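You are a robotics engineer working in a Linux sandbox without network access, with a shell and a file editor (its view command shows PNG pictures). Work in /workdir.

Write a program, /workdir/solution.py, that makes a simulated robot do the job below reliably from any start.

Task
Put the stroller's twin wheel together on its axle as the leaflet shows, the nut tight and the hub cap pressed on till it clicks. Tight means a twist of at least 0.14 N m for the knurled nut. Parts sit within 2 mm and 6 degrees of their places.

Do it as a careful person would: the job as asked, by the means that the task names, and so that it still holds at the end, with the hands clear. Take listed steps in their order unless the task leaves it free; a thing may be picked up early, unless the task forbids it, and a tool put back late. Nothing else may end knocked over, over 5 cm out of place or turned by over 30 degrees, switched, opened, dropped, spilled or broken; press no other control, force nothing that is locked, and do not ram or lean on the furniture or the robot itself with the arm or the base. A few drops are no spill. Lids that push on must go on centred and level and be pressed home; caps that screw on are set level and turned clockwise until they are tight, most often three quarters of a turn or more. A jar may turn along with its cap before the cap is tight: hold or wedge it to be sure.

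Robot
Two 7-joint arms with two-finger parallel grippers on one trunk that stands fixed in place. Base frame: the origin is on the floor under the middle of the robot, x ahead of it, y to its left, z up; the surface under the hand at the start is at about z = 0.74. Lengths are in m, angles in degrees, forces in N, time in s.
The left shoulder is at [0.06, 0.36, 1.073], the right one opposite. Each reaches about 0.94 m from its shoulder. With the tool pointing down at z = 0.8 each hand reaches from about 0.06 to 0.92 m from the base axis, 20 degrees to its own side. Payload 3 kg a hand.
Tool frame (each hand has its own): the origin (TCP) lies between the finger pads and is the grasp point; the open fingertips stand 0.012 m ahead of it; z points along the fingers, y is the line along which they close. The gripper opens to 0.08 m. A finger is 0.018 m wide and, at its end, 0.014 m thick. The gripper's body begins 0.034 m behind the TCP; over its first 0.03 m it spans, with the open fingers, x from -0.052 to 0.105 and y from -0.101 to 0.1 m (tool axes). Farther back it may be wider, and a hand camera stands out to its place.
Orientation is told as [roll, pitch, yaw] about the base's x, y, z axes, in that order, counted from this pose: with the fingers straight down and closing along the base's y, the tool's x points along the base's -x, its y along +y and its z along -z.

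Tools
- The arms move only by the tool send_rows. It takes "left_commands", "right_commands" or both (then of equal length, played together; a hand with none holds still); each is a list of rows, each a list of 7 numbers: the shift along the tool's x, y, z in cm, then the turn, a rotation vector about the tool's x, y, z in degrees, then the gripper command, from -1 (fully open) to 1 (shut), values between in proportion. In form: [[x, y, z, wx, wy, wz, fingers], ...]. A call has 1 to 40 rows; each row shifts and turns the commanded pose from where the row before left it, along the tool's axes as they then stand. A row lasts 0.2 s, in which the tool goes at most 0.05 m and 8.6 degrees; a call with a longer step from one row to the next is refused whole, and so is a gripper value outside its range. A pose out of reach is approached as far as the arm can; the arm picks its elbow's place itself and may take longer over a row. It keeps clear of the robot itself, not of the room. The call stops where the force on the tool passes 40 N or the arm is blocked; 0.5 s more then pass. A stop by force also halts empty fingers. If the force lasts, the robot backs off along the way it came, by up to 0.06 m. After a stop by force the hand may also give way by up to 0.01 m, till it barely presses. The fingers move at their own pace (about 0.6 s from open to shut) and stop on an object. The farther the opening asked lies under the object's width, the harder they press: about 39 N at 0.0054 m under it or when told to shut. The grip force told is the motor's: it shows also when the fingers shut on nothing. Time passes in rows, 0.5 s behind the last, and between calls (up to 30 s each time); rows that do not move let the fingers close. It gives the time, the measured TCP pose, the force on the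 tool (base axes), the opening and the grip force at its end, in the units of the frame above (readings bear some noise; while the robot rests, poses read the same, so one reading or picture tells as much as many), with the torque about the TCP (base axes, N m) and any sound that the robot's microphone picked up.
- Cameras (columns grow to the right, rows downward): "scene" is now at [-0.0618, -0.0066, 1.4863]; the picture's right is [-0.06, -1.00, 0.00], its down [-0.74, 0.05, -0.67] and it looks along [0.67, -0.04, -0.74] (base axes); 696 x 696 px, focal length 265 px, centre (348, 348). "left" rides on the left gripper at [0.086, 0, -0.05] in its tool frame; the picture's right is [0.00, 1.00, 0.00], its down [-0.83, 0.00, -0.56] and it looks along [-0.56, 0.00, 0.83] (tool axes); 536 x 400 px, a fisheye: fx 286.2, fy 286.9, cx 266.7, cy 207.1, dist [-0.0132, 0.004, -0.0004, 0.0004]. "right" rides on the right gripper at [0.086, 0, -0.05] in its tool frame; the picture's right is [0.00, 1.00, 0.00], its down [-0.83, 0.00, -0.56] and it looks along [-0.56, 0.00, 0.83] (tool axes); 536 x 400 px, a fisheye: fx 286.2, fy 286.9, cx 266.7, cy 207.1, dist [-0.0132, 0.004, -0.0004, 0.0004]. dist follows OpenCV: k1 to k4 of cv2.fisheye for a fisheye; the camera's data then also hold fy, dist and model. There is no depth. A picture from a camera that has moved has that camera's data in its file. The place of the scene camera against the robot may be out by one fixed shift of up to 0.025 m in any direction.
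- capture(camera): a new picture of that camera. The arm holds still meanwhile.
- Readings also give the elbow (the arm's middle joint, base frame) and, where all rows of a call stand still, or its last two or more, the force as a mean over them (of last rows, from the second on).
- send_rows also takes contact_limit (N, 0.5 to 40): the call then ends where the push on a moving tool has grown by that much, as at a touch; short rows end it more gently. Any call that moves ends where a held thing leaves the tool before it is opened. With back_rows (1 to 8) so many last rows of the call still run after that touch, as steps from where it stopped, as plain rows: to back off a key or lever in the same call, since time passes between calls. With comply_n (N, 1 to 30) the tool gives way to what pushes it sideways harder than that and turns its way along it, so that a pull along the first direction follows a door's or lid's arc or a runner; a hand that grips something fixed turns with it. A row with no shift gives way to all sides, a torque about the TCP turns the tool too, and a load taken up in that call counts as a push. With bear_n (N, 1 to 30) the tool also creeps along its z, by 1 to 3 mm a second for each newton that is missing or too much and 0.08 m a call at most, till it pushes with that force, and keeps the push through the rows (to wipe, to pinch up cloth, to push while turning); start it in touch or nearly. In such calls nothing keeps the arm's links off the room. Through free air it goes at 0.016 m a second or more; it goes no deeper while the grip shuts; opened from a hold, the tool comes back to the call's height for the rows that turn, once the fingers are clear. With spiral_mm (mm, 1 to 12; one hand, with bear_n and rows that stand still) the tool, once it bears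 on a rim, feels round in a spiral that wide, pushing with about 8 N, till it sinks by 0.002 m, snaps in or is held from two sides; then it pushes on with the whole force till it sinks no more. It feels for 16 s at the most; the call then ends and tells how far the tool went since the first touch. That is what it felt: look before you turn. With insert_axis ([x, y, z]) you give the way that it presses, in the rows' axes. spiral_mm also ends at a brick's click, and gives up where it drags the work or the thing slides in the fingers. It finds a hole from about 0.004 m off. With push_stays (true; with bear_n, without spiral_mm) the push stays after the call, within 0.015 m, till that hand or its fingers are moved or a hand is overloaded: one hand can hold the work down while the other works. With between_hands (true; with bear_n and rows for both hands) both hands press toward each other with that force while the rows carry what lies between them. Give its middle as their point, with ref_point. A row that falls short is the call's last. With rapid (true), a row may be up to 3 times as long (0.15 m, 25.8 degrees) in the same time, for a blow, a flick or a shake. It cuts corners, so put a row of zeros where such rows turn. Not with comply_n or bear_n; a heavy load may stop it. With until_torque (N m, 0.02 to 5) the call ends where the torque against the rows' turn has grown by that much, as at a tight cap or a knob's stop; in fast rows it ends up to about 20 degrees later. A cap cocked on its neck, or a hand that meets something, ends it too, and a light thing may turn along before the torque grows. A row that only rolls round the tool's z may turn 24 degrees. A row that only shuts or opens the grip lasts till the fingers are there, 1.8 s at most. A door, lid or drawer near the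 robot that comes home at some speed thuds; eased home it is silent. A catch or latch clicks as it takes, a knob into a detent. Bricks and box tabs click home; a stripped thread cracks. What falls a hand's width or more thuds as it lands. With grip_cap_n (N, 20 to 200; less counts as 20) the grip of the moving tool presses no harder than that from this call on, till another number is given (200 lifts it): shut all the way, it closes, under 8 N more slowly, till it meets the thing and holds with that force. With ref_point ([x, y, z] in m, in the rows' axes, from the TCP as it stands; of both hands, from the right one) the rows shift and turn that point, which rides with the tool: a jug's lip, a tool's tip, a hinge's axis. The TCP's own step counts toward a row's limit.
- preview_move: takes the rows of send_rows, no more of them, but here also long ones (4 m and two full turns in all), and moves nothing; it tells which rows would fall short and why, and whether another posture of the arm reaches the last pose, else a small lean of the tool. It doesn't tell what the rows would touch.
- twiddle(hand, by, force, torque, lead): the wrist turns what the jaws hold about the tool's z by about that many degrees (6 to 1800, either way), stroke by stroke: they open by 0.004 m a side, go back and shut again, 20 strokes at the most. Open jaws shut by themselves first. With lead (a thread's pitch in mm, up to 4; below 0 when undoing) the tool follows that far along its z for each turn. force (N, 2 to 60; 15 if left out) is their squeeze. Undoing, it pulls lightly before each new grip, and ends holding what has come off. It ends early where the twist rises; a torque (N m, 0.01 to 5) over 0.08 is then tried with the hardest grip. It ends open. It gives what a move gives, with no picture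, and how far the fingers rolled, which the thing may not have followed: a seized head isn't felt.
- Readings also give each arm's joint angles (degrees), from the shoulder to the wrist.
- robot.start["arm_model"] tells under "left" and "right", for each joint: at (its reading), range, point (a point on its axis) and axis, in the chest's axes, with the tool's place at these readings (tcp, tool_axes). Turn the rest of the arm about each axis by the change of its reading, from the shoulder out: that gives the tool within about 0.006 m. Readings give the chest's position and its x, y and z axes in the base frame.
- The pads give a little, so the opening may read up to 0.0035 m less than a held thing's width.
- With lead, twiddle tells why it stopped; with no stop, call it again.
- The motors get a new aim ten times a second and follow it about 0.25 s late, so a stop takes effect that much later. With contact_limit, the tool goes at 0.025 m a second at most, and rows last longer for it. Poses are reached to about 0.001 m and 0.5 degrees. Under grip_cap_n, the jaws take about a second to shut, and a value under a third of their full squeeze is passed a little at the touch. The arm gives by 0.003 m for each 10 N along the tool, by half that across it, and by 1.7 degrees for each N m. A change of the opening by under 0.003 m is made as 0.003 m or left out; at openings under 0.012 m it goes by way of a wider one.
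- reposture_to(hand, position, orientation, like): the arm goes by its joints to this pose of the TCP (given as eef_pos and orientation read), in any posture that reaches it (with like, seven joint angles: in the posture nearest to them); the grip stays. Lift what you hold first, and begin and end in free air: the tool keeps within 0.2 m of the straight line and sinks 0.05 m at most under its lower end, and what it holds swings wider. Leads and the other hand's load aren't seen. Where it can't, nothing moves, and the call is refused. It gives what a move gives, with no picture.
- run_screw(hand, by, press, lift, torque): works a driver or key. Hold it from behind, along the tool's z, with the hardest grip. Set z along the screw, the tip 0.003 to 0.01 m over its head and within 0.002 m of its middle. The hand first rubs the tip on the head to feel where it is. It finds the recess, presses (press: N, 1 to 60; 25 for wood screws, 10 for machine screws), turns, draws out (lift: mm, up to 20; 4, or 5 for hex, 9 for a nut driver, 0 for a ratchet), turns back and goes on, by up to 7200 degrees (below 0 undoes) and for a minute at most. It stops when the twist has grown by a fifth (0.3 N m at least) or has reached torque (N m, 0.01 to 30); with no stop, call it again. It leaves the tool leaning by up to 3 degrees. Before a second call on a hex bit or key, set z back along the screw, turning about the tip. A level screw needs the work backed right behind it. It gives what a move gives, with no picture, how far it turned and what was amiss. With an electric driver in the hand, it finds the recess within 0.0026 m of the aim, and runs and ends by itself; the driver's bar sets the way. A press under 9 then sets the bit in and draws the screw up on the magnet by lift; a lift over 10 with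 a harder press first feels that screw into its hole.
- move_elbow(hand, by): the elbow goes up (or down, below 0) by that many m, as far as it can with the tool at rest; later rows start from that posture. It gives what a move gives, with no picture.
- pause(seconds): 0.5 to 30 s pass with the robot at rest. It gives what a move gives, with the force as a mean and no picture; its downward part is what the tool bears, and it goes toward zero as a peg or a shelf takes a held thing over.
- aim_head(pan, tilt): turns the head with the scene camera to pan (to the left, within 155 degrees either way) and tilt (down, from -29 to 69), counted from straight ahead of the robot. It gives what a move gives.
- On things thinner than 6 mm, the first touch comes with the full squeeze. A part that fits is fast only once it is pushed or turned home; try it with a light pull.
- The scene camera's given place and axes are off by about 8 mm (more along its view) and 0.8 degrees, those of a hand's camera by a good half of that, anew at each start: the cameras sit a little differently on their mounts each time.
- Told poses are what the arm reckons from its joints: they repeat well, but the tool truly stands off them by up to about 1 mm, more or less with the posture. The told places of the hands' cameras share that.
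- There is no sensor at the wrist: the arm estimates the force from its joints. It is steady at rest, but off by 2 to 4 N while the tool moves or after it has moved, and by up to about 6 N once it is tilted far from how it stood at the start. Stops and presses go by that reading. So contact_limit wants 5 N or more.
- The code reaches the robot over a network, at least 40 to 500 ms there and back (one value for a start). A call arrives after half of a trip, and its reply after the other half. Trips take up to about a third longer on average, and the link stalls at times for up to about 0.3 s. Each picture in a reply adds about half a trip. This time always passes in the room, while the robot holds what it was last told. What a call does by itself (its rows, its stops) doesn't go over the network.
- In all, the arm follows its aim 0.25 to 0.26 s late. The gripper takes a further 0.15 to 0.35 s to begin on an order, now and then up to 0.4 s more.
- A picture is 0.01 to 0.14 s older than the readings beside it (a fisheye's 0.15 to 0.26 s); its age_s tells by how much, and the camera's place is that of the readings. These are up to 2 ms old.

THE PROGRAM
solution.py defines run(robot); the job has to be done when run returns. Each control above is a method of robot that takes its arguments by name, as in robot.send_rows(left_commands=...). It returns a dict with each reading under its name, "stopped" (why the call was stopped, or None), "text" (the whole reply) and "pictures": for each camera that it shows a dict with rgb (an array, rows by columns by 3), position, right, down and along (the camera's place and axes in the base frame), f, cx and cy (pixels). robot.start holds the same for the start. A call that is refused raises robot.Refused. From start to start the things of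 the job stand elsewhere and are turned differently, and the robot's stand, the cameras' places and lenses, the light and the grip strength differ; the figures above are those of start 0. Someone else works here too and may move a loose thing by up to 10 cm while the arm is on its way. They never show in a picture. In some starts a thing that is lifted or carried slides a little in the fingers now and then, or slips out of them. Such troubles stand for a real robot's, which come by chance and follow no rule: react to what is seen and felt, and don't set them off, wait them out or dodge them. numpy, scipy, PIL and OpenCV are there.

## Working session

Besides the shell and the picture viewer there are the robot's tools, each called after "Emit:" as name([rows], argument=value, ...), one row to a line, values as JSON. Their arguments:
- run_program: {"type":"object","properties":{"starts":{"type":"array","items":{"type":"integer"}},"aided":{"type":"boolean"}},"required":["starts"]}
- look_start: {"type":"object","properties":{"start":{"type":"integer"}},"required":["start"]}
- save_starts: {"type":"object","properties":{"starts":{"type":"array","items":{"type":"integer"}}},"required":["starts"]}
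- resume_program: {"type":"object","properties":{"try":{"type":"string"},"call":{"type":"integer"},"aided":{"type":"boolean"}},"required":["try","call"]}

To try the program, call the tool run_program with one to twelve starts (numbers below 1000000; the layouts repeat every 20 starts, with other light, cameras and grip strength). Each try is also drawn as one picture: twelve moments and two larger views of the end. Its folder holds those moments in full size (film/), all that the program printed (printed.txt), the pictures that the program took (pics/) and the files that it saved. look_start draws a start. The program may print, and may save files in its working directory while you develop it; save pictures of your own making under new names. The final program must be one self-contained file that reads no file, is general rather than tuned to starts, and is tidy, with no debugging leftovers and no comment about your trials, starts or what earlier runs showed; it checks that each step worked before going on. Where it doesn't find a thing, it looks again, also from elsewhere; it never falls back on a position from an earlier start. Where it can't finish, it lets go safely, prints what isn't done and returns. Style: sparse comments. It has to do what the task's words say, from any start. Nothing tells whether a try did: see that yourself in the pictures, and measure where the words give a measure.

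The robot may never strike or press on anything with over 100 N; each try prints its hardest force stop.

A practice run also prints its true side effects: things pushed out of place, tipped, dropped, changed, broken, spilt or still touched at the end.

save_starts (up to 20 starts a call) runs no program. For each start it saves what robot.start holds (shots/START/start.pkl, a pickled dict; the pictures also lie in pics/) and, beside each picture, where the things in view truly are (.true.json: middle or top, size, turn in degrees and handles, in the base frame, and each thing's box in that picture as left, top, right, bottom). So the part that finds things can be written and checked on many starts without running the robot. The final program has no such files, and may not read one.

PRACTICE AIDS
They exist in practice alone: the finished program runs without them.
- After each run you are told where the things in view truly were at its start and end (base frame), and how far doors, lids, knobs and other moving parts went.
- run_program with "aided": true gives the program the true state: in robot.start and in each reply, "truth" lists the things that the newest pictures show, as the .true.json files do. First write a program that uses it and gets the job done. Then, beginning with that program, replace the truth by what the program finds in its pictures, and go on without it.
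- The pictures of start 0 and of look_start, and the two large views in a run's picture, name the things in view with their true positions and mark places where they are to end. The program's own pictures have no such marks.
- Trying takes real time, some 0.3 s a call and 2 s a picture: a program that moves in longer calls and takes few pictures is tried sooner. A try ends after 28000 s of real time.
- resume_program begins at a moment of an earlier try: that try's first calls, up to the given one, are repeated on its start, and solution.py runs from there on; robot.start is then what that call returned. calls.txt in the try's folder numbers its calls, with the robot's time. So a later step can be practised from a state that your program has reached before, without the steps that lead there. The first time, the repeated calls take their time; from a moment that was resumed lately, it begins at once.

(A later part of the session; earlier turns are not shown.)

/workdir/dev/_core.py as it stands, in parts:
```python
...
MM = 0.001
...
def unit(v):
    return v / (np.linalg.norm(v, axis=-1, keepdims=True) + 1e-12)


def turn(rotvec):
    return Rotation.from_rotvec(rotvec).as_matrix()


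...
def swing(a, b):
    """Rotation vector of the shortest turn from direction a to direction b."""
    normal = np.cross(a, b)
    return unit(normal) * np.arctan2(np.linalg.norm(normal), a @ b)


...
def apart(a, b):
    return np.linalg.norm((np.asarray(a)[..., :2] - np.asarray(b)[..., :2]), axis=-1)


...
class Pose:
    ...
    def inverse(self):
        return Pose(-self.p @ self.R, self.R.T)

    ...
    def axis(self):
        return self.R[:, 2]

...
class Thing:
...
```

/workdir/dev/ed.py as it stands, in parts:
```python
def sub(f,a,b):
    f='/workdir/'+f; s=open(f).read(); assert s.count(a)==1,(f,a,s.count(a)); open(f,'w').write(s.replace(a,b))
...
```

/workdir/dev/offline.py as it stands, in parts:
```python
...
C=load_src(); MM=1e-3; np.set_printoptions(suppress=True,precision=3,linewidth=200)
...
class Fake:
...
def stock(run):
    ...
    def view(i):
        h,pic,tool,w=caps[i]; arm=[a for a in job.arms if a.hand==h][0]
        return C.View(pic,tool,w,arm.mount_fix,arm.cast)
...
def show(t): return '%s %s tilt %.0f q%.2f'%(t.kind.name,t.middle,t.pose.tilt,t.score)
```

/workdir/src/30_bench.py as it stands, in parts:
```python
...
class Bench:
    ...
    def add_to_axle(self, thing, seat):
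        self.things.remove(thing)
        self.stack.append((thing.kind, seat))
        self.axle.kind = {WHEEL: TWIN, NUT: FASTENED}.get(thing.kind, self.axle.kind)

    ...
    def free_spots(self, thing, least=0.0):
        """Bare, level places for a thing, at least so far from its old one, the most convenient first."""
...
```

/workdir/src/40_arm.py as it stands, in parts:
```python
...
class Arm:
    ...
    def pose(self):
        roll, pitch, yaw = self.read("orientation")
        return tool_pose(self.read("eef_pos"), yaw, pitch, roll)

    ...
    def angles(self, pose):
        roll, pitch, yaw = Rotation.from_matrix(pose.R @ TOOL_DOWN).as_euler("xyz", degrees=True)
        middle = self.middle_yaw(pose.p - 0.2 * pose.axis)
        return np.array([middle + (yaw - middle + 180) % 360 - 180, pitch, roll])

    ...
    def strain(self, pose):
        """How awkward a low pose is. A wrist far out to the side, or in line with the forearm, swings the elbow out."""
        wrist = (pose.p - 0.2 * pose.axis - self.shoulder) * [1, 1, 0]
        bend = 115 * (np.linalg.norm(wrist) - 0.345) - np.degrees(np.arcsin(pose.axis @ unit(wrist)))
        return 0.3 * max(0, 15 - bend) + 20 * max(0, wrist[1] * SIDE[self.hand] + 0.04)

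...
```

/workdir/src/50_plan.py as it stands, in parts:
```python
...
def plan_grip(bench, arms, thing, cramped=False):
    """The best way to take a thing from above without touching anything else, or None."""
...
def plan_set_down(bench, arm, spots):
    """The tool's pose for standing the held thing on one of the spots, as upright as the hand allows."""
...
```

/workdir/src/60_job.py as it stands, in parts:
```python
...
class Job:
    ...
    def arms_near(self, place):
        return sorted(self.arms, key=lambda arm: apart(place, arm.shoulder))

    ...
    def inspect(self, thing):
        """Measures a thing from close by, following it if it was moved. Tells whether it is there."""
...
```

```bash
cd /workdir; cat src/50_plan.py; sed -n 1,260p src/60_job.py
```

```text
# ---------------------------------------------------------------- planning grips

LEANS = [*range(-24, 25, 4), 30, 36, 42]


@dataclass
class Grip:
    """A way to take a thing. A firm grip is fit for the axle; a grounded one has the fingertips on the table."""
    arm: Arm
    tool: Pose
    opening: float
    firm: bool
    grounded: bool
    cost: float


def upright(R, axis):
    """The turn of the tool, from R, that stands a held part's axis (in tool axes) upright."""
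    return turn(swing(R @ axis, UP)) @ R


def approaches(thing, cramped):
    """Poses of the tool round a thing, each with its lean, its roll and how far the jaws are askew of the thing."""
    kind, axis = thing.kind, thing.pose.axis
    leans = LEANS + [-30, -36, -42] * cramped
    rolls = (0, 8, -8, 14, -14, 20, -20) if cramped and kind is BRACKET else (0,)
    heading = axis if thing.pose.tilt > 1 else thing.pose.R[:, 0]
    for yaw in np.arange(0, 360, 10) + np.degrees(np.arctan2(heading[1], heading[0])):
        level = tool_pose(thing.top, yaw).R
        skew = abs(level[:, 1] @ axis)
        contact = thing.top - kind.depth / 2 * axis
        if thing.lying:
            contact = thing.middle + 5 * MM * np.sign(level[:, 0] @ axis) * axis
        square = 0.0 if thing.lying else np.degrees(np.arctan2(-level[:, 0] @ axis, axis[2]))
        for lean, roll in product(leans if skew < (0.2 if thing.lying else 0.1) else (), rolls):
            R = tool_pose(contact, yaw, square + lean, roll).R
            yield Pose(contact - (FINGERTIP - kind.depth / 2) * R[:, 2], R), lean, roll, skew


def plan_grip(bench, arms, thing, cramped=False):
    """The best way to take a thing from above without touching anything else, or None."""
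    kind = thing.kind
    own = thing.discs()[1:] if kind is BRACKET else []
    tight, roomy = (bench.without(thing).heights(margin * MM, own) for margin in (1.5, 5))
    around = (bench.without(thing) if kind.handle else bench).heights((3 if cramped else 8) * MM)
    most_lift = kind.depth / 2 + (-2.5 if thing.lying else 2 if kind is BRACKET else 1) * MM
    grips = []
    for tool, lean, roll, skew in approaches(thing, cramped):
        able = [arm for arm in arms if arm.reaches(tool)]
        for play in (18 * MM, 10 * MM) if able else ():
            fingers = tool.place(finger_points(kind.width + 4 * MM, kind.width + play))
            lift = max(0, bench.lift_needed(tight, fingers) + 0.8 * MM,
                       bench.lift_needed(around, tool.place(BODY)) + 3 * MM)
            if lift > most_lift:
                continue
            if kind in (NUT, CAP, BRACKET):
                firm = abs(lean) <= (4 if kind is BRACKET else 0) and lift < 2.5 * MM and skew < 0.04
            else:
                firm = abs(lean) <= 16
            firm = firm and not (roll or thing.lying)
            grounded = lift - bench.lift_needed(bench.floor, fingers) < 1 * MM
            cost = 10 * (not firm) + (0.25 * lean if thing.lying else 0.1 * abs(lean)) + 3 * (lean < -24)
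            cost += 0.2 * abs(roll) + 20 * skew + 0.5 * lift / MM + 0.5 * (play < 18 * MM)
            cost += 1.5 * (bench.lift_needed(roomy, fingers) > lift)
            for arm in able:
                strain = (arm.twist(tool) / 120) ** 2 + 40 * max(0, arm.stretch(tool) - 0.69) + arm.strain(tool)
                strain += 2 * arms.index(arm)
                grips.append(Grip(arm, tool.shifted(lift * UP), kind.width + play, firm, grounded, cost + strain))
    if not grips and not cramped:
        return plan_grip(bench, arms, thing, cramped=True)
    return min(grips, key=lambda g: g.cost, default=None)


def plan_set_down(bench, arm, spots):
    """The tool's pose for standing the held thing on one of the spots, as upright as the hand allows."""
    kind, hold = arm.thing.kind, arm.hold
    tight, around = (bench.without(arm.thing).heights(margin * MM) for margin in (4, 8))
    fingers = finger_points(kind.width, kind.width + 12 * MM)
    yaw_now, pitch_now, _ = arm.angles(arm.aim)
    pitch_upright = np.degrees(np.arctan2(hold.axis[0], -hold.axis[2]))
    pitches = np.linspace(pitch_upright, pitch_now, int(abs(pitch_upright - pitch_now) / 2.5) + 2)
    options = []
    for (rank, spot), yaw in product(enumerate(spots), yaw_now + np.arange(-180, 180, 15)):
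        for pitch in pitches:
            tool = tool_pose([0, 0, 0], yaw, pitch)
            held = Thing(kind, tool @ hold)
            tool = tool.shifted(spot - np.r_[held.middle[:2], held.foot])
            if (bench.lift_needed(around, tool.place(BODY)) < -2 * MM and arm.reaches(tool)
                    and bench.lift_needed(tight, tool.place(fingers)) < 1 * MM):
                effort = abs(arm.angles(tool)[0] - yaw_now) / 120 + 10 * arm.strain(tool)
                options.append((rank + 3 * max(0, held.pose.tilt - 16) + effort, tool))
                break
    if not options:
        raise Setback(f"there is no room to set the {kind.name} down")
    return min(options, key=lambda o: o[0])[1]


def over(place, yaw, hold):
    """The tool's pose that holds a part upright with the middle of its top at a place."""
    R = upright(tool_pose(place, yaw).R, hold.axis)
    return Pose(place - R @ hold.p, R)


def plan_threading(bench, arm, place):
    """The yaw for bringing the held part down the axle: within reach, clear of things, with a plain backdrop."""
    kind, around = arm.thing.kind, bench.without(bench.axle).heights(10 * MM)
    options = []
    for yaw in arm.middle_yaw(place) + np.arange(-TWIST + 10, TWIST - 9, 5):
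        tool = over(place, yaw, arm.hold)
        if arm.reaches(tool) and bench.lift_needed(around, tool.place(BODY)) < 0:
            cost = (arm.twist(tool) / 120) ** 2 + 2 * max(0, -tool.R[0, 0]) + 20 * max(0, arm.stretch(tool) - 0.66)
            cost += arm.strain(tool) - 3 * (kind is BRACKET) * (tool @ arm.hold).R[1, 0]
            options.append((-yaw if kind is NUT else cost, yaw))
    if not options:
        raise Setback(f"the {arm.hand} hand cannot bring the {kind.name} over the axle")
    return min(options)[1]
# ---------------------------------------------------------------- the job

SURVEYS = [([(0.46, 0.26), (0.68, 0.28), (0.66, 0.06)], 0.98),
           ([(0.48, 0.12), (0.62, 0.33), (0.72, 0.14)], 0.97),
           ([(0.44, 0.2), (0.56, 0.08), (0.74, 0.3), (0.72, 0.08)], 0.95)]
CLOSE_SURVEY = [(0.42, 0.05), (0.46, 0.27), (0.6, 0.35), (0.78, 0.32), (0.76, 0.08), (0.6, 0.1)]
SURE = 0.42
SEATED = 3.5 * MM
PITCH = 1.25 * MM
TIGHT = 0.19


def note(*words):
    pass


def joined(views_by_arm):
    return [view for views in views_by_arm.values() for view in views]


class Job:
    def __init__(self, robot):
        readings = dict(robot.start)
        self.arms = [Arm(robot, hand, readings) for hand in ("right", "left")]
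        self.bench = None
        self.axle_seen_by = None

    @property
    def axle(self):
        return self.bench.axle

    @property
    def tip(self):
        return self.axle.top

    def arms_near(self, place):
        return sorted(self.arms, key=lambda arm: apart(place, arm.shoulder))

    def attempt(self, step, *args):
        """Runs a step and tells whether it worked. If not, the hands are left empty and clear."""
        try:
            step(*args)
            return True
        except Setback as trouble:
            note("SETBACK", trouble)
            self.recover()
            return False

    def recover(self):
        self.axle_seen_by = None
        for arm in self.arms:
            arm.aim = arm.pose
            with suppress(Setback):
                if arm.thing and not self.on_axle(arm.carried):
                    arm.rise(TRAVEL, 0.01)
                    self.lay_down(arm)
            with suppress(Setback):
                if arm.thing and not self.on_axle(arm.carried):
                    arm.lower(arm.aim.shifted((TABLE - arm.carried.foot) * UP))
            with suppress(Setback):
                if arm.opening == 0:
                    arm.let_go()
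                arm.rise(TRAVEL, 0.01)

    # ---- getting about

    def follow(self, arm, goal):
        """Goes to the goal through free air, by a way nearer to the robot if reach or obstacles call for it."""
        heights = self.bench and self.bench.heights(10 * MM)

        def trouble(route):
            poses = [pose for a, b in zip([arm.aim, *route], route) for pose in arm.path(a, b, 0.02)]
            excess = [arm.stretch(pose) - WRIST_REACH for pose in poses]
            excess += [self.bench.lift_needed(heights, pose.place(BODY)) for pose in poses if self.bench]
            return np.clip(excess, 0, None).sum()

        routes = [[pose.shifted([x - pose.p[0], 0, 0]) for pose in (arm.aim, goal) if pose.p[0] > x] + [goal]
                  for x in (1.0, 0.76, 0.68, 0.6, 0.52, 0.44)]
        for waypoint in min(routes, key=trouble):
            for leg in arm.path(arm.aim, waypoint, 0.3, 60):
                arm.straighten()
                stopped = arm.move(leg, 0.03 if arm.thing else 0.04)
                if stopped:
                    raise Setback(f"the {arm.hand} hand was stopped on its way ({stopped})")
        arm.straighten()

    def park(self, arm):
        if apart(arm.aim.p, arm.home.p) > 0.01:
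            arm.rise(TRAVEL)
            self.follow(arm, arm.home)

    def travel(self, arm, goal):
        """Goes to the goal, or to a safe height over it, with the other arm out of the way."""
        self.park(self.arms[self.arms[0] is arm])
        safe = max(TRAVEL, *(0.885 - (BODY @ pose.R.T)[:, 2].min() for pose in (arm.aim, goal)))
        arm.rise(safe)
        self.follow(arm, goal.shifted(max(0, safe - goal.p[2]) * UP))

    def view_from(self, arm, place, yaw):
        """A view from a place, or from as near to it as the hand can get."""
        pose = tool_pose(place, yaw)
        heights = self.bench and self.bench.heights(15 * MM)
        for _ in range(80):
            blocked = self.bench and self.bench.lift_needed(heights, pose.place(BODY)) > 0
            if arm.stretch(pose) < WRIST_REACH - 0.01 and pose.p[1] * SIDE[arm.hand] > -ACROSS and not blocked:
                break
            pose = pose.shifted(0.005 * unit((arm.shoulder * [1, 0.8, 1] - pose.p) * [1, 1, 0]))
        self.travel(arm, pose)
        return arm.look()

    def views_of(self, place, turned=0, arm=None):
        """Two views of a place from above, from a little apart."""
        arm = arm or self.arms_near(place)[0]
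        arm.opening = OPEN
        yaw = arm.middle_yaw(place) + (45 - turned) * SIDE[arm.hand]
        R = tool_pose(place, yaw).R
        offsets = ([-45 * MM, 40 * MM, 0], [-25 * MM, -40 * MM, 0])
        return [self.view_from(arm, np.r_[place[:2], TRAVEL] + R @ offset, yaw) for offset in offsets]

    # ---- getting to know the bench

    def survey(self, spots, height, yaw=0):
        """Each hand's views of the table, from spots on its own side."""
        views = {}
        for arm in self.arms:
            arm.opening, side = OPEN, SIDE[arm.hand]
            views[arm] = [self.view_from(arm, [x, y * side, height], yaw * side) for x, y in spots]
            arm.cast = colour_cast(views[arm]) if arm.cast is None else arm.cast
            for view in views[arm]:
                view.cast = arm.cast
        return views

    def calibrate(self, arm):
        """Learns how the camera sits on the hand from views all round the axle wheel."""
        centre, side, views = self.axle.pose.p, SIDE[arm.hand], []
        for twist, height, aside in ((100, 0.92, 0), (45, 0.96, 0.09), (45, 0.96, -0.09), (10, 0.92, 0),
                                     (-35, 0.99, 0), (-80, 0.92, 0)):
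            yaw = arm.middle_yaw(centre) + twist * side
            place = np.r_[centre[:2], height] + aside * yaw_turn(yaw)[:, 1]
            views.append(self.view_from(arm, place, yaw))
        fix, pose, share = calibrate(views, self.axle.pose, arm.mount_fix, self.axle.foot)
        level = BOARD if pose.tilt < 1.5 and self.bench.level_for(WHEEL, pose.p) == BOARD else TABLE
        fix, pose, share = calibrate(views, pose, fix, level)
        note("calibrate", arm.hand, np.round(fix[:3] / MM, 1), np.round(np.degrees(fix[3:]), 2), "share %.2f" % share, Thing(AXLE, pose))
        if share < 0.7:
            raise Setback(f"the {arm.hand} camera's views of the axle wheel do not agree")
        arm.mount_fix, self.axle_seen_by = fix, arm
        self.axle.pose = pose if pose.tilt > 1.5 else Pose(pose.p)

    def take_stock(self, spots, height):
        """Maps the bench, calibrates the hands' cameras on the axle wheel and lists the parts."""
        views = self.survey(spots, height)
        self.bench = Bench(joined(views))
        self.bench.find_axle(joined(views))
        for arm in self.arms[::-1]:
            self.calibrate(arm)
            for view in views[arm]:
                view.remount(arm.mount_fix)
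        self.bench = Bench(joined(views), self.axle)
        self.bench.find_parts(joined(views))
        note("stock", *self.bench.things)

    def inspect(self, thing):
        """Measures a thing from close by, following it if it was moved. Tells whether it is there."""
        place = thing.pose.p
        for turned in (0, 60):
            for _ in range(2):
                views = self.views_of(place, turned)
                found = [locate(s, views, self.bench.lowest_near(s.pose.p, thing.kind.sweep + 15 * MM))
                         for s in self.bench.without(thing).candidates(thing.kind, views, place)[:3]]
                note("inspect", *found)
                best = max((t for t in found if t.score > SURE), default=None,
                           key=lambda t: t.score - apart(t.pose.p, place))
                if best is None:
                    break
                if apart(best.pose.p, place) < 0.03:
                    thing.pose = pedal_turn(best.pose, best.view) if best.kind is BRACKET else best.pose
                    thing.lost = False
                    return True
                place = best.pose.p
        return False

    def look_everywhere(self, last_place):
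        """Yields views of the table, then of where each wheel stood, then of the table from another side."""
        yield joined(self.survey(CLOSE_SURVEY, 0.97))
        wheels = [t for t in self.bench.things if t.kind.radius == WHEEL.radius and not t.lost]
        for wheel in sorted(wheels, key=lambda t: apart(t.pose.p, last_place)):
            place = wheel.pose.p
            if any(self.attempt(self.shake_out, wheel) for _ in range(2)):
                yield self.views_of(place) + self.views_of(place, 90)
        yield joined(self.survey(CLOSE_SURVEY, 0.94, -60))

    def find(self, thing):
        """Measures a thing where it is believed to be, or else searches for it."""
        if self.inspect(thing):
            return
        thing.lose(thing.pose.p)
        tried = []
        for views in self.look_everywhere(thing.pose.p):
            for sighting in self.bench.without(thing).candidates(thing.kind, views)[:4]:
                note("sighting", sighting)
                if sighting.score > 0.3 and all(apart(sighting.pose.p, place) > 0.015 for place in tried):
                    tried.append(sighting.pose.p)
                    thing.lose(sighting.pose.p)
                    if self.inspect(thing):
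                        return
        thing.lose(self.tip)
        raise Setback(f"the {thing.kind.name} is not to be found")

    def track_axle(self, arm, views):
        """Measures where the axle stands from the rim of its upper wheel. Tells whether it is still near."""
        guess, fits = self.axle.pose, []
        for kind in (AXLE, TWIN) if self.bench.next_kind is WHEEL else (self.axle.kind,):
            spread = leeway(3, 3, 0.2, 0.02, 0.02, 1) if kind is AXLE else leeway(3, 3, 1, 1, 1, 1)
            for start in (guess, *best_guesses(kind.edges, views[0], [guess], lattice((10, 10, 0), 1), 1)):
                pose, share = fit(kind.edges, views, start, spread)
                fits.append((share, pose.place(kind.bands_at * UP)))
        share, centre = max(fits, key=lambda f: f[0])
        note("axle", arm.hand, "moved", np.round((centre - guess.p)[:2] / MM, 2), "share %.2f" % share, np.round([f[0] for f in fits], 2))
        self.axle_seen_by = arm if share > 0.25 else None
        if self.axle_seen_by:
            self.axle.pose = Pose(np.r_[centre[:2], guess.p[2]])
        return bool(self.axle_seen_by)

    def sight_axle(self, arm):
        """Makes sure of the axle's place as this arm reckons it, following the wheel if it was moved."""
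        if self.axle_seen_by is arm:
            return
        if self.axle.lost or not self.track_axle(arm, self.views_of(self.tip, arm=arm)):
            self.find(self.axle)
            self.stand_axle()

    # ---- taking and laying down

    def close_on(self, thing, grip):
        """Goes down round a thing, with a last look on the way, and grips it."""
        kind, arm = thing.kind, grip.arm
        top = max(place[2] for place, _ in thing.discs())
        lowest = grip.tool.place(finger_points(kind.width, grip.opening))[:, 2].min()
        poised = grip.tool.shifted((top + 8 * MM - lowest) * UP)
        arm.opening = OPEN if kind.width < 30 * MM else grip.opening
        self.travel(arm, poised)
        if arm.lower(poised, 5 * MM, 10):
            raise Setback(f"something is in the way over the {kind.name}")
        level = thing.pose.tilt < 1 and not self.on_axle(thing)
        spread = leeway(3, 3, 0.05, 0.05, 0.05, 0.05) if level else leeway(1.5, 1.5, 1, 3, 3, 3)
        pose, share = fit(kind.edges, [arm.look()], thing.pose, spread, reaches=(5, 3, 2, 1.5, 1.2))
        shift = (Thing(kind, pose).top - thing.top) * [1, 1, 0]
        note("pregrasp", np.round(shift / MM, 2), "share %.2f" % share)
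        if share < 0.25 or np.linalg.norm(shift) > 4 * MM:
            raise Setback(f"the {kind.name} is not where it was")
        thing.pose, arm.opening = pose, grip.opening
        arm.move(poised.shifted(shift), rest=2)
        arm.settle()
        if arm.lower(grip.tool.shifted(shift - 4 * MM * grip.grounded * UP), 1.2 * MM):
            note("touch %.1f" % ((arm.pose.p[2] - grip.tool.p[2]) / MM))
            if arm.pose.p[2] > grip.tool.p[2] + 2.5 * MM:
                tips = [[0, side * (grip.opening / 2 + 7 * MM), FINGERTIP] for side in (1, -1)]
                self.bench.bumps = list(arm.pose.place(np.array(tips)))
                raise Setback(f"the fingers met something at the {kind.name}")
```

```bash
cd /workdir; sed -n 260,560p src/60_job.py
```

```text
                raise Setback(f"the fingers met something at the {kind.name}")
            arm.rise(arm.aim.p[2] + 0.5 * MM)
        arm.rise(grip.tool.p[2] - 1.5 * MM)
        arm.rest()
        self.bench.bumps = []
        arm.clasp(thing)

    def pick_up(self, thing, make_room=True):
        """Finds a thing and lifts it with the hand that suits best. Returns the grip."""
        self.find(thing)
        grip = plan_grip(self.bench, self.arms_near(thing.pose.p), thing)
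        if not grip and make_room:
            self.make_room(thing)
            return self.pick_up(thing, make_room=False)
        if not grip:
            raise Setback(f"there is no room to grip the {thing.kind.name}")
        note("grip", grip.arm.hand, np.round(grip.arm.angles(grip.tool)), "open %.3f firm %d gr %d cost %.1f" % (grip.opening, grip.firm, grip.grounded, grip.cost), thing)
        if thing is self.axle:
            self.axle_seen_by = None
        self.close_on(thing, grip)
        grip.arm.rise(grip.arm.aim.p[2] + 0.02, 5 * MM)
        note("took", grip.arm.width, grip.arm.carried)
        return grip

    def lay_down(self, arm, least=0.0):
        """Stands the held thing on a free spot, at least so far from where it was."""
        bench, thing = self.bench, arm.thing
        goal = plan_set_down(bench, arm, bench.free_spots(thing, least))
        self.travel(arm, goal)
        if not arm.lower(goal.shifted(10 * MM * UP), 5 * MM):
            arm.lower(goal.shifted(-3 * MM * UP), 0.8 * MM, 6)
        note("laid", (arm.pose.p - goal.p) / MM, np.round(arm.angles(goal)), arm.carried)
        arm.let_go()
        top = np.r_[thing.middle[:2], bench.floor[bench.grid.index(thing.middle)] + thing.kind.height]
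        thing.pose = Pose(top, upright(thing.pose.R, UP))

    def move_aside(self, thing, least=0.0, make_room=True):
        self.lay_down(self.pick_up(thing, make_room).arm, least)

    def make_room(self, thing):
        """Moves the neighbour that is in the way of gripping a thing."""
        def gap(other):
            return apart(other.pose.p, thing.pose.p) - other.kind.sweep

        near = sorted((t for t in self.bench.things if t is not thing and not t.lost and gap(t) < 0.12), key=gap)
        culprits = [t for t in near if plan_grip(self.bench.without(t), self.arms, thing)]
        note("ROOM", *culprits)
        for other in (culprits or near)[:2]:
            if self.attempt(self.move_aside, other, 0.08, False):
                return

    def shake_out(self, wheel):
        """Lifts a wheel, tips out what may lie in it and stands it elsewhere."""
        arm = self.pick_up(wheel, False).arm
        arm.rise(arm.aim.p[2] + 0.045, 0.01)
        level, centre = arm.aim, arm.carried.middle
        heights = self.bench.without(wheel).heights(10 * MM)
        for roll in (40, -40):
            poses = [Pose(centre + R @ (level.p - centre), R @ level.R)
                     for R in (turn(np.radians(k * roll) * level.R[:, 0]) for k in (0.5, 1, 0.5, 0))]
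            if all(arm.reaches(p) and self.bench.lift_needed(heights, p.place(BODY)) < 0 for p in poses):
                note("tilt", roll)
                for pose in poses:
                    arm.move(pose, 0.02, rest=1)
        self.lay_down(arm, 0.17)

    def stand_axle(self):
        """Makes the axle wheel lie level where both hands reach it."""
        axle, bench = self.axle, self.bench
        for _ in range(4):
            on_edge = 0 < bench.inset(bench.on_board)[bench.grid.index(axle.pose.p)] < 35 * MM
            if axle.pose.tilt < 1 and not on_edge and shared_room(self.tip) > 0:
                return
            self.attempt(self.move_aside, axle)
            self.find(axle)
        raise Setback("the axle wheel could not be laid level")

    def clear_round_axle(self):
        """Moves away the small parts that the hand could no longer get at under the bracket and the upper wheel."""
        for thing in self.bench.things:
            if thing.kind in (WASHER, BEARING, NUT, CAP) and apart(thing.pose.p, self.tip) < 0.165:
                self.attempt(self.move_aside, thing)

    def fetch(self, thing):
        """Takes a part in a grip that is fit for the axle, laying it better first if need be. Returns the arm."""
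        for least in (0, 0.03, 0.06, 0.09):
            self.sight_axle(self.arms_near(thing.pose.p)[0])
            grip = self.pick_up(thing)
            if grip.firm:
                return grip.arm
            self.lay_down(grip.arm, least)
        raise Setback(f"the {thing.kind.name} could not be gripped squarely")

    # ---- on the axle

    def on_axle(self, part):
        return not part.kind.handle and apart(part.middle, self.tip) < 3.5 * MM and part.foot < self.tip[2] + 1 * MM

    def sunk(self, arm):
        """How far the held part's foot is below the tip of the axle."""
        return self.tip[2] - arm.carried.pose.p[2] + arm.thing.kind.height

    def sink(self, arm, depth, step, force=6):
        return arm.lower(arm.aim.shifted((self.sunk(arm) - depth) * UP), step, force)

    def measure_hold(self, arm, views):
        """Measures how the part lies in the hand. Tells whether it was plain to see."""
        hold, share = fit_in_hand(arm.thing.kind, arm.hold, views)
        note("in hand", np.round(hold.step_from(arm.hold) * [1e3, 1e3, 1e3, 57.3, 57.3, 57.3], 1), "share %.2f" % share, Held(arm, arm.thing.kind, hold))
        if share > 0.25:
            arm.hold = hold
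        return share > 0.25

    def line_up(self, arm):
        """Brings the held part upright over the axle, its foot just above the tip."""
        kind = arm.thing.kind
        yaw = plan_threading(self.bench, arm, self.tip + kind.height * UP)

        def above(gap):
            return over(self.tip + (kind.height + gap) * UP, yaw, arm.hold)

        beside = above(0.03)
        self.travel(arm, beside.shifted(-55 * MM * unit(beside.R[:, 0] * [1, 1, 0])))
        views = [arm.look()]
        arm.move(above(0.03), 0.02)
        arm.move(above(14 * MM), 0.01)
        views.append(arm.look())
        if not self.track_axle(arm, views):
            raise Setback("the axle wheel is not where it was")
        if not self.measure_hold(arm, views):
            raise Setback(f"the {kind.name} lies badly in the fingers")
        arm.move(above(3 * MM), 5 * MM, rest=1)
        arm.settle()

    def enter(self, arm):
        """Sets the held part's hole on the tip of the axle, and sees that it is really on."""
        kind = arm.thing.kind
        for _ in range(3):
            self.line_up(arm)
            met = self.sink(arm, 7 * MM, 0.8 * MM)
            note("enter", met, "%.1f" % (self.sunk(arm) / MM), arm.read("wrist_force"))
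            caught = met and self.sunk(arm) < 4 * MM
            if caught and kind is not NUT:
                arm.feel_round(3)
                note("SPIRAL", "%.1f" % (self.sunk(arm) / MM), arm.readings["stopped"])
            views = [arm.look()]
            if caught:
                self.track_axle(arm, views)
            plain, off = self.measure_hold(arm, views), apart(arm.carried.middle, self.tip)
            note("entered? off %.1f sunk %.1f tilt %.1f" % (off / MM, self.sunk(arm) / MM, arm.carried.pose.tilt))
            if kind is NUT and plain and off < 1.8 * MM and arm.carried.pose.tilt < 4:
                return
            if kind is not NUT and plain and off < 3.5 * MM and self.sunk(arm) > 3 * MM:
                return
            note("NOT ENTERED")
            arm.rise(arm.aim.p[2] + max(0, self.sunk(arm)) + 0.015, 3 * MM)
        raise Setback(f"the {kind.name} did not go on the axle")

    def slide_down(self, arm, seat):
        """Takes the held part down the axle as far as the hand can go, and lets it slide home."""
        kind, tool, sunk = arm.thing.kind, arm.pose, self.sunk(arm)
        below = self.axle.pose.p[2] + max([0] + [top for k, top in self.bench.stack if k.radius > kind.width / 2])
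        palm = (30 * MM - 6 * MM * np.hypot(*tool.axis[:2]) + tool.local(self.tip)[2]) / abs(tool.axis[2])
        fingers = tool.place(finger_points(kind.width, kind.width))[:, 2].min() - below - 1.5 * MM
        home = self.axle.kind.handle - seat + kind.height - 1 * MM
        depth = min(sunk + palm, sunk + fingers, home)
        if depth > sunk + 0.5 * MM:
            met = self.sink(arm, depth, 1.5 * MM)
            note("sink", met, "%.1f" % ((depth - self.sunk(arm)) / MM), arm.read("wrist_force"))
            if met and kind in (BRACKET, WHEEL) and self.sunk(arm) < depth - 3 * MM:
                arm.feel_round(2)
                note("SPIRAL", "%.1f" % ((depth - self.sunk(arm)) / MM), arm.readings["stopped"])
        self.axle.pose = Pose(np.r_[arm.carried.middle[:2], self.axle.pose.p[2]])
        arm.let_go()

    def wind(self, arm, span, step, **options):
        """Turns the held nut clockwise by so many degrees, bearing on it so that the wheel does not turn along."""
        steps = np.outer([0] * 4 + [-step] * int(span // step), np.r_[0, 0, 0, np.radians(arm.hold.axis)])
        push = float(np.clip(0.45 * arm.read("grasp_force"), 10, 14))
        stopped = arm.bear(steps, push, ref_point=arm.hold.p.tolist(), **options)
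        note("  wind %.0f left %.0f z %.4f" % (span, arm.twist(arm.pose) + TWIST, arm.pose.p[2]), arm.read("moment"), arm.read("wrist_force"), arm.width, bool(stopped))

    def stroke(self, arm):
        """Turns the nut as far as it or the wrist goes. Returns the twist that falls away as the jaws open."""
        self.wind(arm, min(arm.twist(arm.pose) + TWIST - 20, 288), 8, until_torque=0.25)
        self.wind(arm, 6, 1.5)
        loaded = arm.read("moment")[2]
        arm.unclasp()
        note("  twist %.2f" % (loaded - arm.read("moment")[2]), "spring %.1f" % (arm.angles(arm.aim)[0] - arm.angles(arm.pose)[0]))
        return loaded - arm.read("moment")[2]

    def screw_down(self, arm, seat):
        """Runs the held nut down the thread, till it has twice borne the twist that makes it tight."""
        nut, top, proofs = arm.thing, arm.carried.pose.p[2], 0
        for _ in range(24):
            start = arm.twist(arm.pose)
            proofs += self.stroke(arm) >= TIGHT
            if proofs == 2:
                arm.withdraw()
                return
            top = max(top - PITCH * (start - arm.twist(arm.pose)) / 360, self.axle.pose.p[2] + seat)
            nut.pose = Pose(np.r_[nut.middle[:2], top])
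            grip = nut.pose.p + (FINGERTIP - NUT.depth) * UP
            arm.rise(grip[2])
            arm.move(tool_pose(grip, arm.middle_yaw(grip) + TWIST - 10))
            arm.lift_elbow()
            arm.rest()
            arm.settle()
            arm.clasp(nut)
        raise Setback("the nut does not get tight")

    def press_home(self, arm, seat):
        """Presses the held cap down over the nut till it clicks."""
        arm.heard = ""
        for force in (8, 14, 22, 30):
            self.sink(arm, self.axle.kind.handle - seat + CAP.height + 10 * MM, 0.8 * MM, force)
            note("cap", force, "%.1f" % (self.sunk(arm) / MM), arm.read("wrist_force"), arm.heard)
            if "snap" in arm.heard or "click" in arm.heard:
                arm.let_go()
                return
        raise Setback("the cap did not click")

    def drive_home(self, arm, seat):
        {NUT: self.screw_down, CAP: self.press_home}.get(arm.thing.kind, self.slide_down)(arm, seat)

    def put_on(self, part, seat):
        arm = self.fetch(part)
        self.enter(arm)
        self.drive_home(arm, seat)

    def coax(self, part, seat):
        """Helps on a part that is on the axle but not home: by hand, or out of the hand's reach by shaking."""
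        grip = plan_grip(self.bench, self.arms_near(self.tip), part)
        note("COAX", bool(grip))
        if grip and grip.firm:
            self.close_on(part, grip)
            self.drive_home(grip.arm, seat)
        else:
            self.shake_out(self.axle)
            part.lose(self.tip)

    def rise_on_axle(self, part, seat):
        """Looks for a part on the axle from several sides. Returns how far it is above its seat, or None."""
        arm = self.axle_seen_by or self.arms_near(self.tip)[0]
        twist = np.clip(arm.twist(arm.aim), -140, 140)
        arm.opening = OPEN
        for turns in ((0, 70), (140, 105), (35, 175)):
            self.sight_axle(arm)
            yaws = arm.middle_yaw(self.tip) + twist - np.copysign(turns, twist)
            views = [self.view_from(arm, np.r_[self.tip[:2], TRAVEL], yaw) for yaw in yaws]
            if not self.track_axle(arm, views):
                continue
            rise = height_on_axle(part.kind, self.axle.pose.shifted(seat * UP), self.tip, views)
            note("on axle", rise and round(rise / MM, 1), Thing(part.kind, self.axle.pose.shifted((seat + (rise or 0)) * UP)))
            if rise is not None:
                part.pose, part.lost = Pose(self.axle.pose.p + (seat + rise) * UP, upright(part.pose.R, UP)), False
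                return rise
        part.lose(self.tip)
        return None

    def mount(self, kind, seat):
        """Puts the next part on the axle, and does not leave off till it is seen in its place."""
        part = min((t for t in self.bench.things if t.kind is kind), key=lambda t: apart(t.pose.p, self.tip) - t.lost)
        rise = None
        for _ in range(7):
            driven = self.attempt(self.put_on if rise is None else self.coax, part, seat)
            rise = self.rise_on_axle(part, seat) if apart(part.pose.p, self.tip) < 0.03 else None
            if rise is not None and rise < SEATED and (driven or kind not in (NUT, CAP)):
                self.bench.add_to_axle(part, seat)
                return
        raise Setback(f"the {kind.name} could not be put in its place")

    def work(self):
        for arm in self.arms:
            arm.move(tool_pose([min(arm.aim.p[0], 0.46), arm.aim.p[1], 0.98]))
        if not any(self.attempt(self.take_stock, *survey) for survey in SURVEYS):
            raise Setback("the wheel with the axle was not found")
        self.stand_axle()
        for kind, seat in STEPS:
            note("==", kind.name)
            if kind is BRACKET:
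                self.clear_round_axle()
            self.mount(kind, seat)


def run(robot):
    job = Job(robot)
    try:
        job.work()
        print("The twin wheel is assembled, with the nut tight and the cap clicked on.")
    except Setback as trouble:
        job.recover()
        left = STEPS[len(job.bench.stack) if job.bench else 0:]
        print(f"Not finished: {trouble}. Still to go on: {', '.join(kind.name for kind, _ in left)}.")
    with suppress(Setback):
        for arm in job.arms:
            job.park(arm)
```

```bash
cd /workdir/dev; cat offline.py; cat t_peg.py; cat lg.sh; cat ed.py; cat ../runs/019_start3/log.txt | tail -30 | cut -c1-220; ls ../runs | tail -30
```

```text
import sys; sys.path.insert(0,'/workdir/dev')
from data import *
C=load_src(); MM=1e-3; np.set_printoptions(suppress=True,precision=3,linewidth=200)
def captures(run):
    log=pickle.load(open(f'/workdir/runs/{run}/tap.pkl','rb'))
    out=[]
    for n,(name,k,r) in enumerate(log):
        if name=='capture':
            h=k['camera']; pr=log[n-1][2]
            ro,pi,ya=pr[h+'_orientation']; pic=r['pictures'][h]; pic['truth']=r.get('truth')
            out.append((h,pic,C.tool_pose(pr[h+'_eef_pos'],ya,pi,ro),pr[h+'_grip_width']))
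    return log,out
class Fake:
    pass
def stock(run):
    log,caps=captures(run); rb=Fake(); rb.start=log[0][2]
    job=C.Job(rb); job.k=0
    def view(i):
        h,pic,tool,w=caps[i]; arm=[a for a in job.arms if a.hand==h][0]
        return C.View(pic,tool,w,arm.mount_fix,arm.cast)
    def vf(arm,place,yaw):
        job.k+=1; assert caps[job.k-1][0]==arm.hand; return view(job.k-1)
    job.view_from=vf; job.view=view; job.caps=caps
    job.take_stock(*C.SURVEYS[0])
    return job
def show(t): return '%s %s tilt %.0f q%.2f'%(t.kind.name,t.middle,t.pose.tilt,t.score)
from offline import *
import time
for run in sys.argv[1:]:
    job=stock(run); b=job.bench
    views=[job.view(i) for i in range(6)]
    c=b.candidates(C.PEG,views)
    print(run,'centre',b.centre[:2],'stands',len(b.stands),[(np.round((t.pose.p-b.centre)[:2],3).tolist(),round(t.score,2)) for t in c if b.lowest_near(t.pose.p,0.02)==C.BOARD],flush=True)
#!/bin/bash
# usage: lg.sh run from_call to_call [width]
awk -v a=$2 -v b=$3 '{n=substr($2,2)+0; if(n>=a && n<=b) print}' /workdir/runs/$1/log.txt | sed -e 's/the commanded pose is now.*//' -e 's/^ *[0-9]* //' -e 's/ q0.00//' | tr -s ' ' | cut -c1-${4:-170}
def sub(f,a,b):
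    f='/workdir/'+f; s=open(f).read(); assert s.count(a)==1,(f,a,s.count(a)); open(f,'w').write(s.replace(a,b))
def span(f,a,b,new):
    f='/workdir/'+f; s=open(f).read(); assert s.count(a)==1,(f,a,s.count(a)); i=s.index(a); j=s.index(b,i+1) if b else len(s); open(f,'w').write(s[:i]+new+s[j:])
 386 #246 p52 axle left moved [0.05 0.02] share 0.96 [0.96 0.96]
 393 #252 p54 inspect [sleev 0.873,0.257,0.7469 t89 q0.54 err -0.9,0.2,0.9 T90]
 393 #252 p54 ROOM
 399 #258 p56 inspect [sleev 0.873,0.257,0.7469 t89 q0.58 err -1.1,0.1,0.9 T90]
 399 #258 p56 SETBACK there is no room to grip the spacer sleeve
 406 #264 p58 axle left moved [-0.14 -0.12] share 0.95 [0.95 0.95]
 413 #270 p60 inspect [sleev 0.873,0.257,0.7469 t89 q0.56 err -1.2,0.1,0.9 T90]
 413 #270 p60 ROOM
 418 #276 p62 inspect [sleev 0.873,0.257,0.7469 t90 q0.58 err -1.0,0.4,0.9 T90]
 418 #276 p62 SETBACK there is no room to grip the spacer sleeve
 426 #283 p64 axle left moved [0.18 0.13] share 0.97 [0.97 0.97]
 433 #289 p66 inspect [sleev 0.873,0.257,0.7469 t90 q0.57 err -1.0,0.5,0.9 T90]
 433 #289 p66 ROOM
 439 #295 p68 inspect [sleev 0.873,0.257,0.7469 t90 q0.60 err -1.1,0.3,0.9 T90]
 439 #295 p68 SETBACK there is no room to grip the spacer sleeve
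 445 #301 p70 axle left moved [-0.17 -0.07] share 0.97 [0.97 0.97]
 452 #307 p72 inspect [sleev 0.873,0.257,0.7469 t89 q0.57 err -0.8,0.2,0.9 T90]
 452 #307 p72 ROOM
 458 #313 p74 inspect [sleev 0.873,0.257,0.7469 t89 q0.55 err -0.9,0.1,0.9 T90]
 458 #313 p74 SETBACK there is no room to grip the spacer sleeve
 465 #319 p76 axle left moved [0.03 0.04] share 0.96 [0.96 0.96]
 472 #325 p78 inspect [sleev 0.873,0.257,0.7469 t89 q0.62 err -1.1,0.4,0.9 T90]
 472 #325 p78 ROOM
 478 #331 p80 inspect [sleev 0.873,0.257,0.7470 t90 q0.56 err -1.1,0.3,1.0 T90]
 478 #331 p80 SETBACK there is no room to grip the spacer sleeve
 484 #337 p82 axle left moved [ 0.02 -0.03] share 0.96 [0.96 0.96]
 493 #343 p84 inspect [sleev 0.873,0.257,0.7468 t89 q0.61 err -1.0,0.4,0.8 T90]
 493 #343 p84 ROOM
 499 #349 p86 inspect [sleev 0.873,0.258,0.7470 t90 q0.60 err -1.0,0.6,1.0 T90]
 499 #349 p86 SETBACK there is no room to grip the spacer sleeve
017_start17
017_start18
017_start19
017_start23
017_start5
017_start6
018_start1
018_start11
018_start14
018_start15
018_start18
018_start19
018_start2
018_start3
018_start5
018_start6
018_start8
019_start15
019_start2
019_start22
019_start27
019_start29
019_start3
019_start30
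019_start32
019_start33
019_start36
019_start43
019_start63
020_start3
```

```bash
cd /workdir/dev; ls ../runs/019_start3/ ../runs/019_start3/pics | head -20; python3 crop.py 2 536 019_start3:53 019_start3:54; cat crop.py; cat t_plan2.py | head -40
```

```text
../runs/019_start3/:
calls.txt
film
film.png
log.txt
pics
printed.txt
solution.py
tap.pkl

../runs/019_start3/pics:
000_left.json
000_left.png
000_right.json
000_right.png
000_scene.json
000_scene.png
007_right.json
007_right.png
011_right.json
import sys,glob,cv2,numpy as np
from data import sheet,label
ims=[]
for a in sys.argv[3:]:
    run,p,*box=a.split(':')
    f=sorted(glob.glob(f'/workdir/runs/{run}/pics/*.png')); f=[x for x in f if not x.split('/')[-1].startswith('000_')]
    import pickle
    log=pickle.load(open(f'/workdir/runs/{run}/tap.pkl','rb')) if not ims or run!=last else log; last=run
    pics=[list(r['pictures'].values())[0]['rgb'] for n,k,r in log if n=='capture']
    im=np.ascontiguousarray(pics[int(p)][:,:,::-1])
    if box:
        x,y,h=map(int,box); im=im[max(y-h,0):y+h,max(x-h,0):x+h]
    s=int(sys.argv[2]); im=cv2.resize(im,(s*im.shape[1]//im.shape[0],s),interpolation=cv2.INTER_CUBIC)
    ims.append(label(im,a[4:]))
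W=max(i.shape[1] for i in ims); ims=[cv2.copyMakeBorder(i,0,0,0,W-i.shape[1],0) for i in ims]
sheet(ims,int(sys.argv[1]),'/tmp/a.png')
from offline import *
import itertools
run,kind,i=sys.argv[1],getattr(C,sys.argv[2]),int(sys.argv[3])
job=stock(run); b=job.bench
th=[t for t in b.things if t.kind is kind][0]
vs=[job.view(i),job.view(i+1)]; job.views_of=lambda *a,**k:vs; job.inspect(th)
arm=job.arms_near(th.pose.p)[0]
print('leaflet foot',b.grid.low[0]+b.grid.cell*np.argmax(b.fixed[:,b.grid.index(np.array([0,.16]))[1]]>.755))
for drop in (None,C.BRACKET):
  b.things=[t for t in b.things if t.kind is not drop]
  tight=b.heights(1.5*MM,th); around=b.heights(8*MM); out=[]
  for y0,dy,lean,roll,sh in itertools.product((0,180),(-20,-10,0,10,20),C.LEANS,(0,8,-8,14,-14,20,-20),(0,-6)):
    R=C.tool_pose([0,0,0],y0+dy-1,lean,roll).R; tool=C.Pose(th.middle+[sh*MM,0,0]-3*MM*R[:,2],R)
    if not arm.reaches(tool): continue
    f=tool.place(C.finger_points(kind.width+4*MM,kind.width+10*MM)); B=tool.place(C.BODY)
    d=around[b.grid.index(B)]-B[:,2]
    out.append((round(max(b.lift_needed(tight,f)/MM+.8,d.max()/MM+3),1),y0,dy,lean,roll,sh,round(b.lift_needed(tight,f)/MM,1),B[d.argmax()]))
  out.sort(key=lambda o:o[0]); print(drop and drop.name,*out[:12],sep='\n')
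```

View /tmp/a.png

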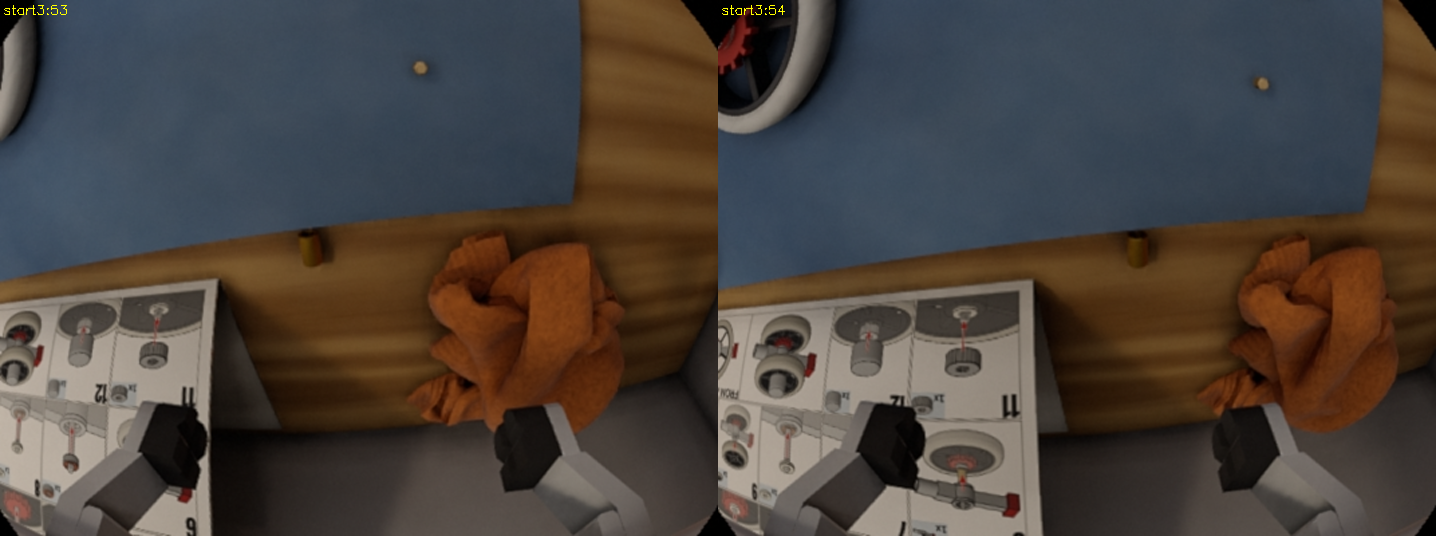

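```bash
cd /workdir/dev; export OMP_NUM_THREADS=1; python3 - <<'E'
from ed import *
sub('src/50_plan.py',"contact = thing.middle + 5 * MM * np.sign(level[:, 0] @ axis) * axis","contact = thing.middle + (0 if cramped else 5 * MM) * np.sign(level[:, 0] @ axis) * axis")
E
cat > t_lie.py <<'E'
from offline import *
import time
run,i=sys.argv[1],int(sys.argv[2])
job=stock(run); b=job.bench
th=[t for t in b.things if t.kind is C.SPACER][0]
vs=[job.view(i),job.view(i+1)]; job.views_of=lambda *a,**k:vs; job.inspect(th); print(show(th),th.pose.axis)
for k in (C.RING,C.WASHER,C.BEARING):
    t=min((t for t in b.things if t.kind is k),key=lambda t:C.apart(t.pose.p,job.tip)); b.add_to_axle(t,0.01)
t0=time.time(); g=C.plan_grip(b,job.arms_near(th.pose.p),th); print(time.time()-t0)
print(g.arm.hand,g.arm.angles(g.tool),g.tool.p,g.opening,g.cost,g.grounded)
arm=g.arm; arm.aim=g.tool
hold=g.tool.inverse()@th.pose
if hold.axis[0]<0: hold=hold@C.Pose(-th.kind.height*C.UP,C.turn([np.pi,0,0]))
square=C.turn(C.swing(hold.axis,C.unit(hold.axis*[1,0,1])))
arm.thing,arm.hold=th,C.Pose(hold.p*[1,0,1],square@hold.R)
print(arm.hold.p,arm.hold.axis)
t0=time.time(); goal=C.plan_set_down(b,arm,b.free_spots(th)); print(time.time()-t0)
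print(goal.p,arm.angles(goal),show(C.Thing(th.kind,goal@arm.hold)),arm.strain(goal))
E
python3 t_lie.py 019_start3 53
```

```text
spacer sleeve [0.873 0.257 0.747] tilt 89 q0.70 [-1.    -0.     0.011]
0.06977558135986328Traceback (most recent call last):
  File "/workdir/dev/t_lie.py", line 10, in <module>
    print(g.arm.hand,g.arm.angles(g.tool),g.tool.p,g.opening,g.cost,g.grounded)
          ^^^^^
AttributeError: 'NoneType' object has no attribute 'arm'
```

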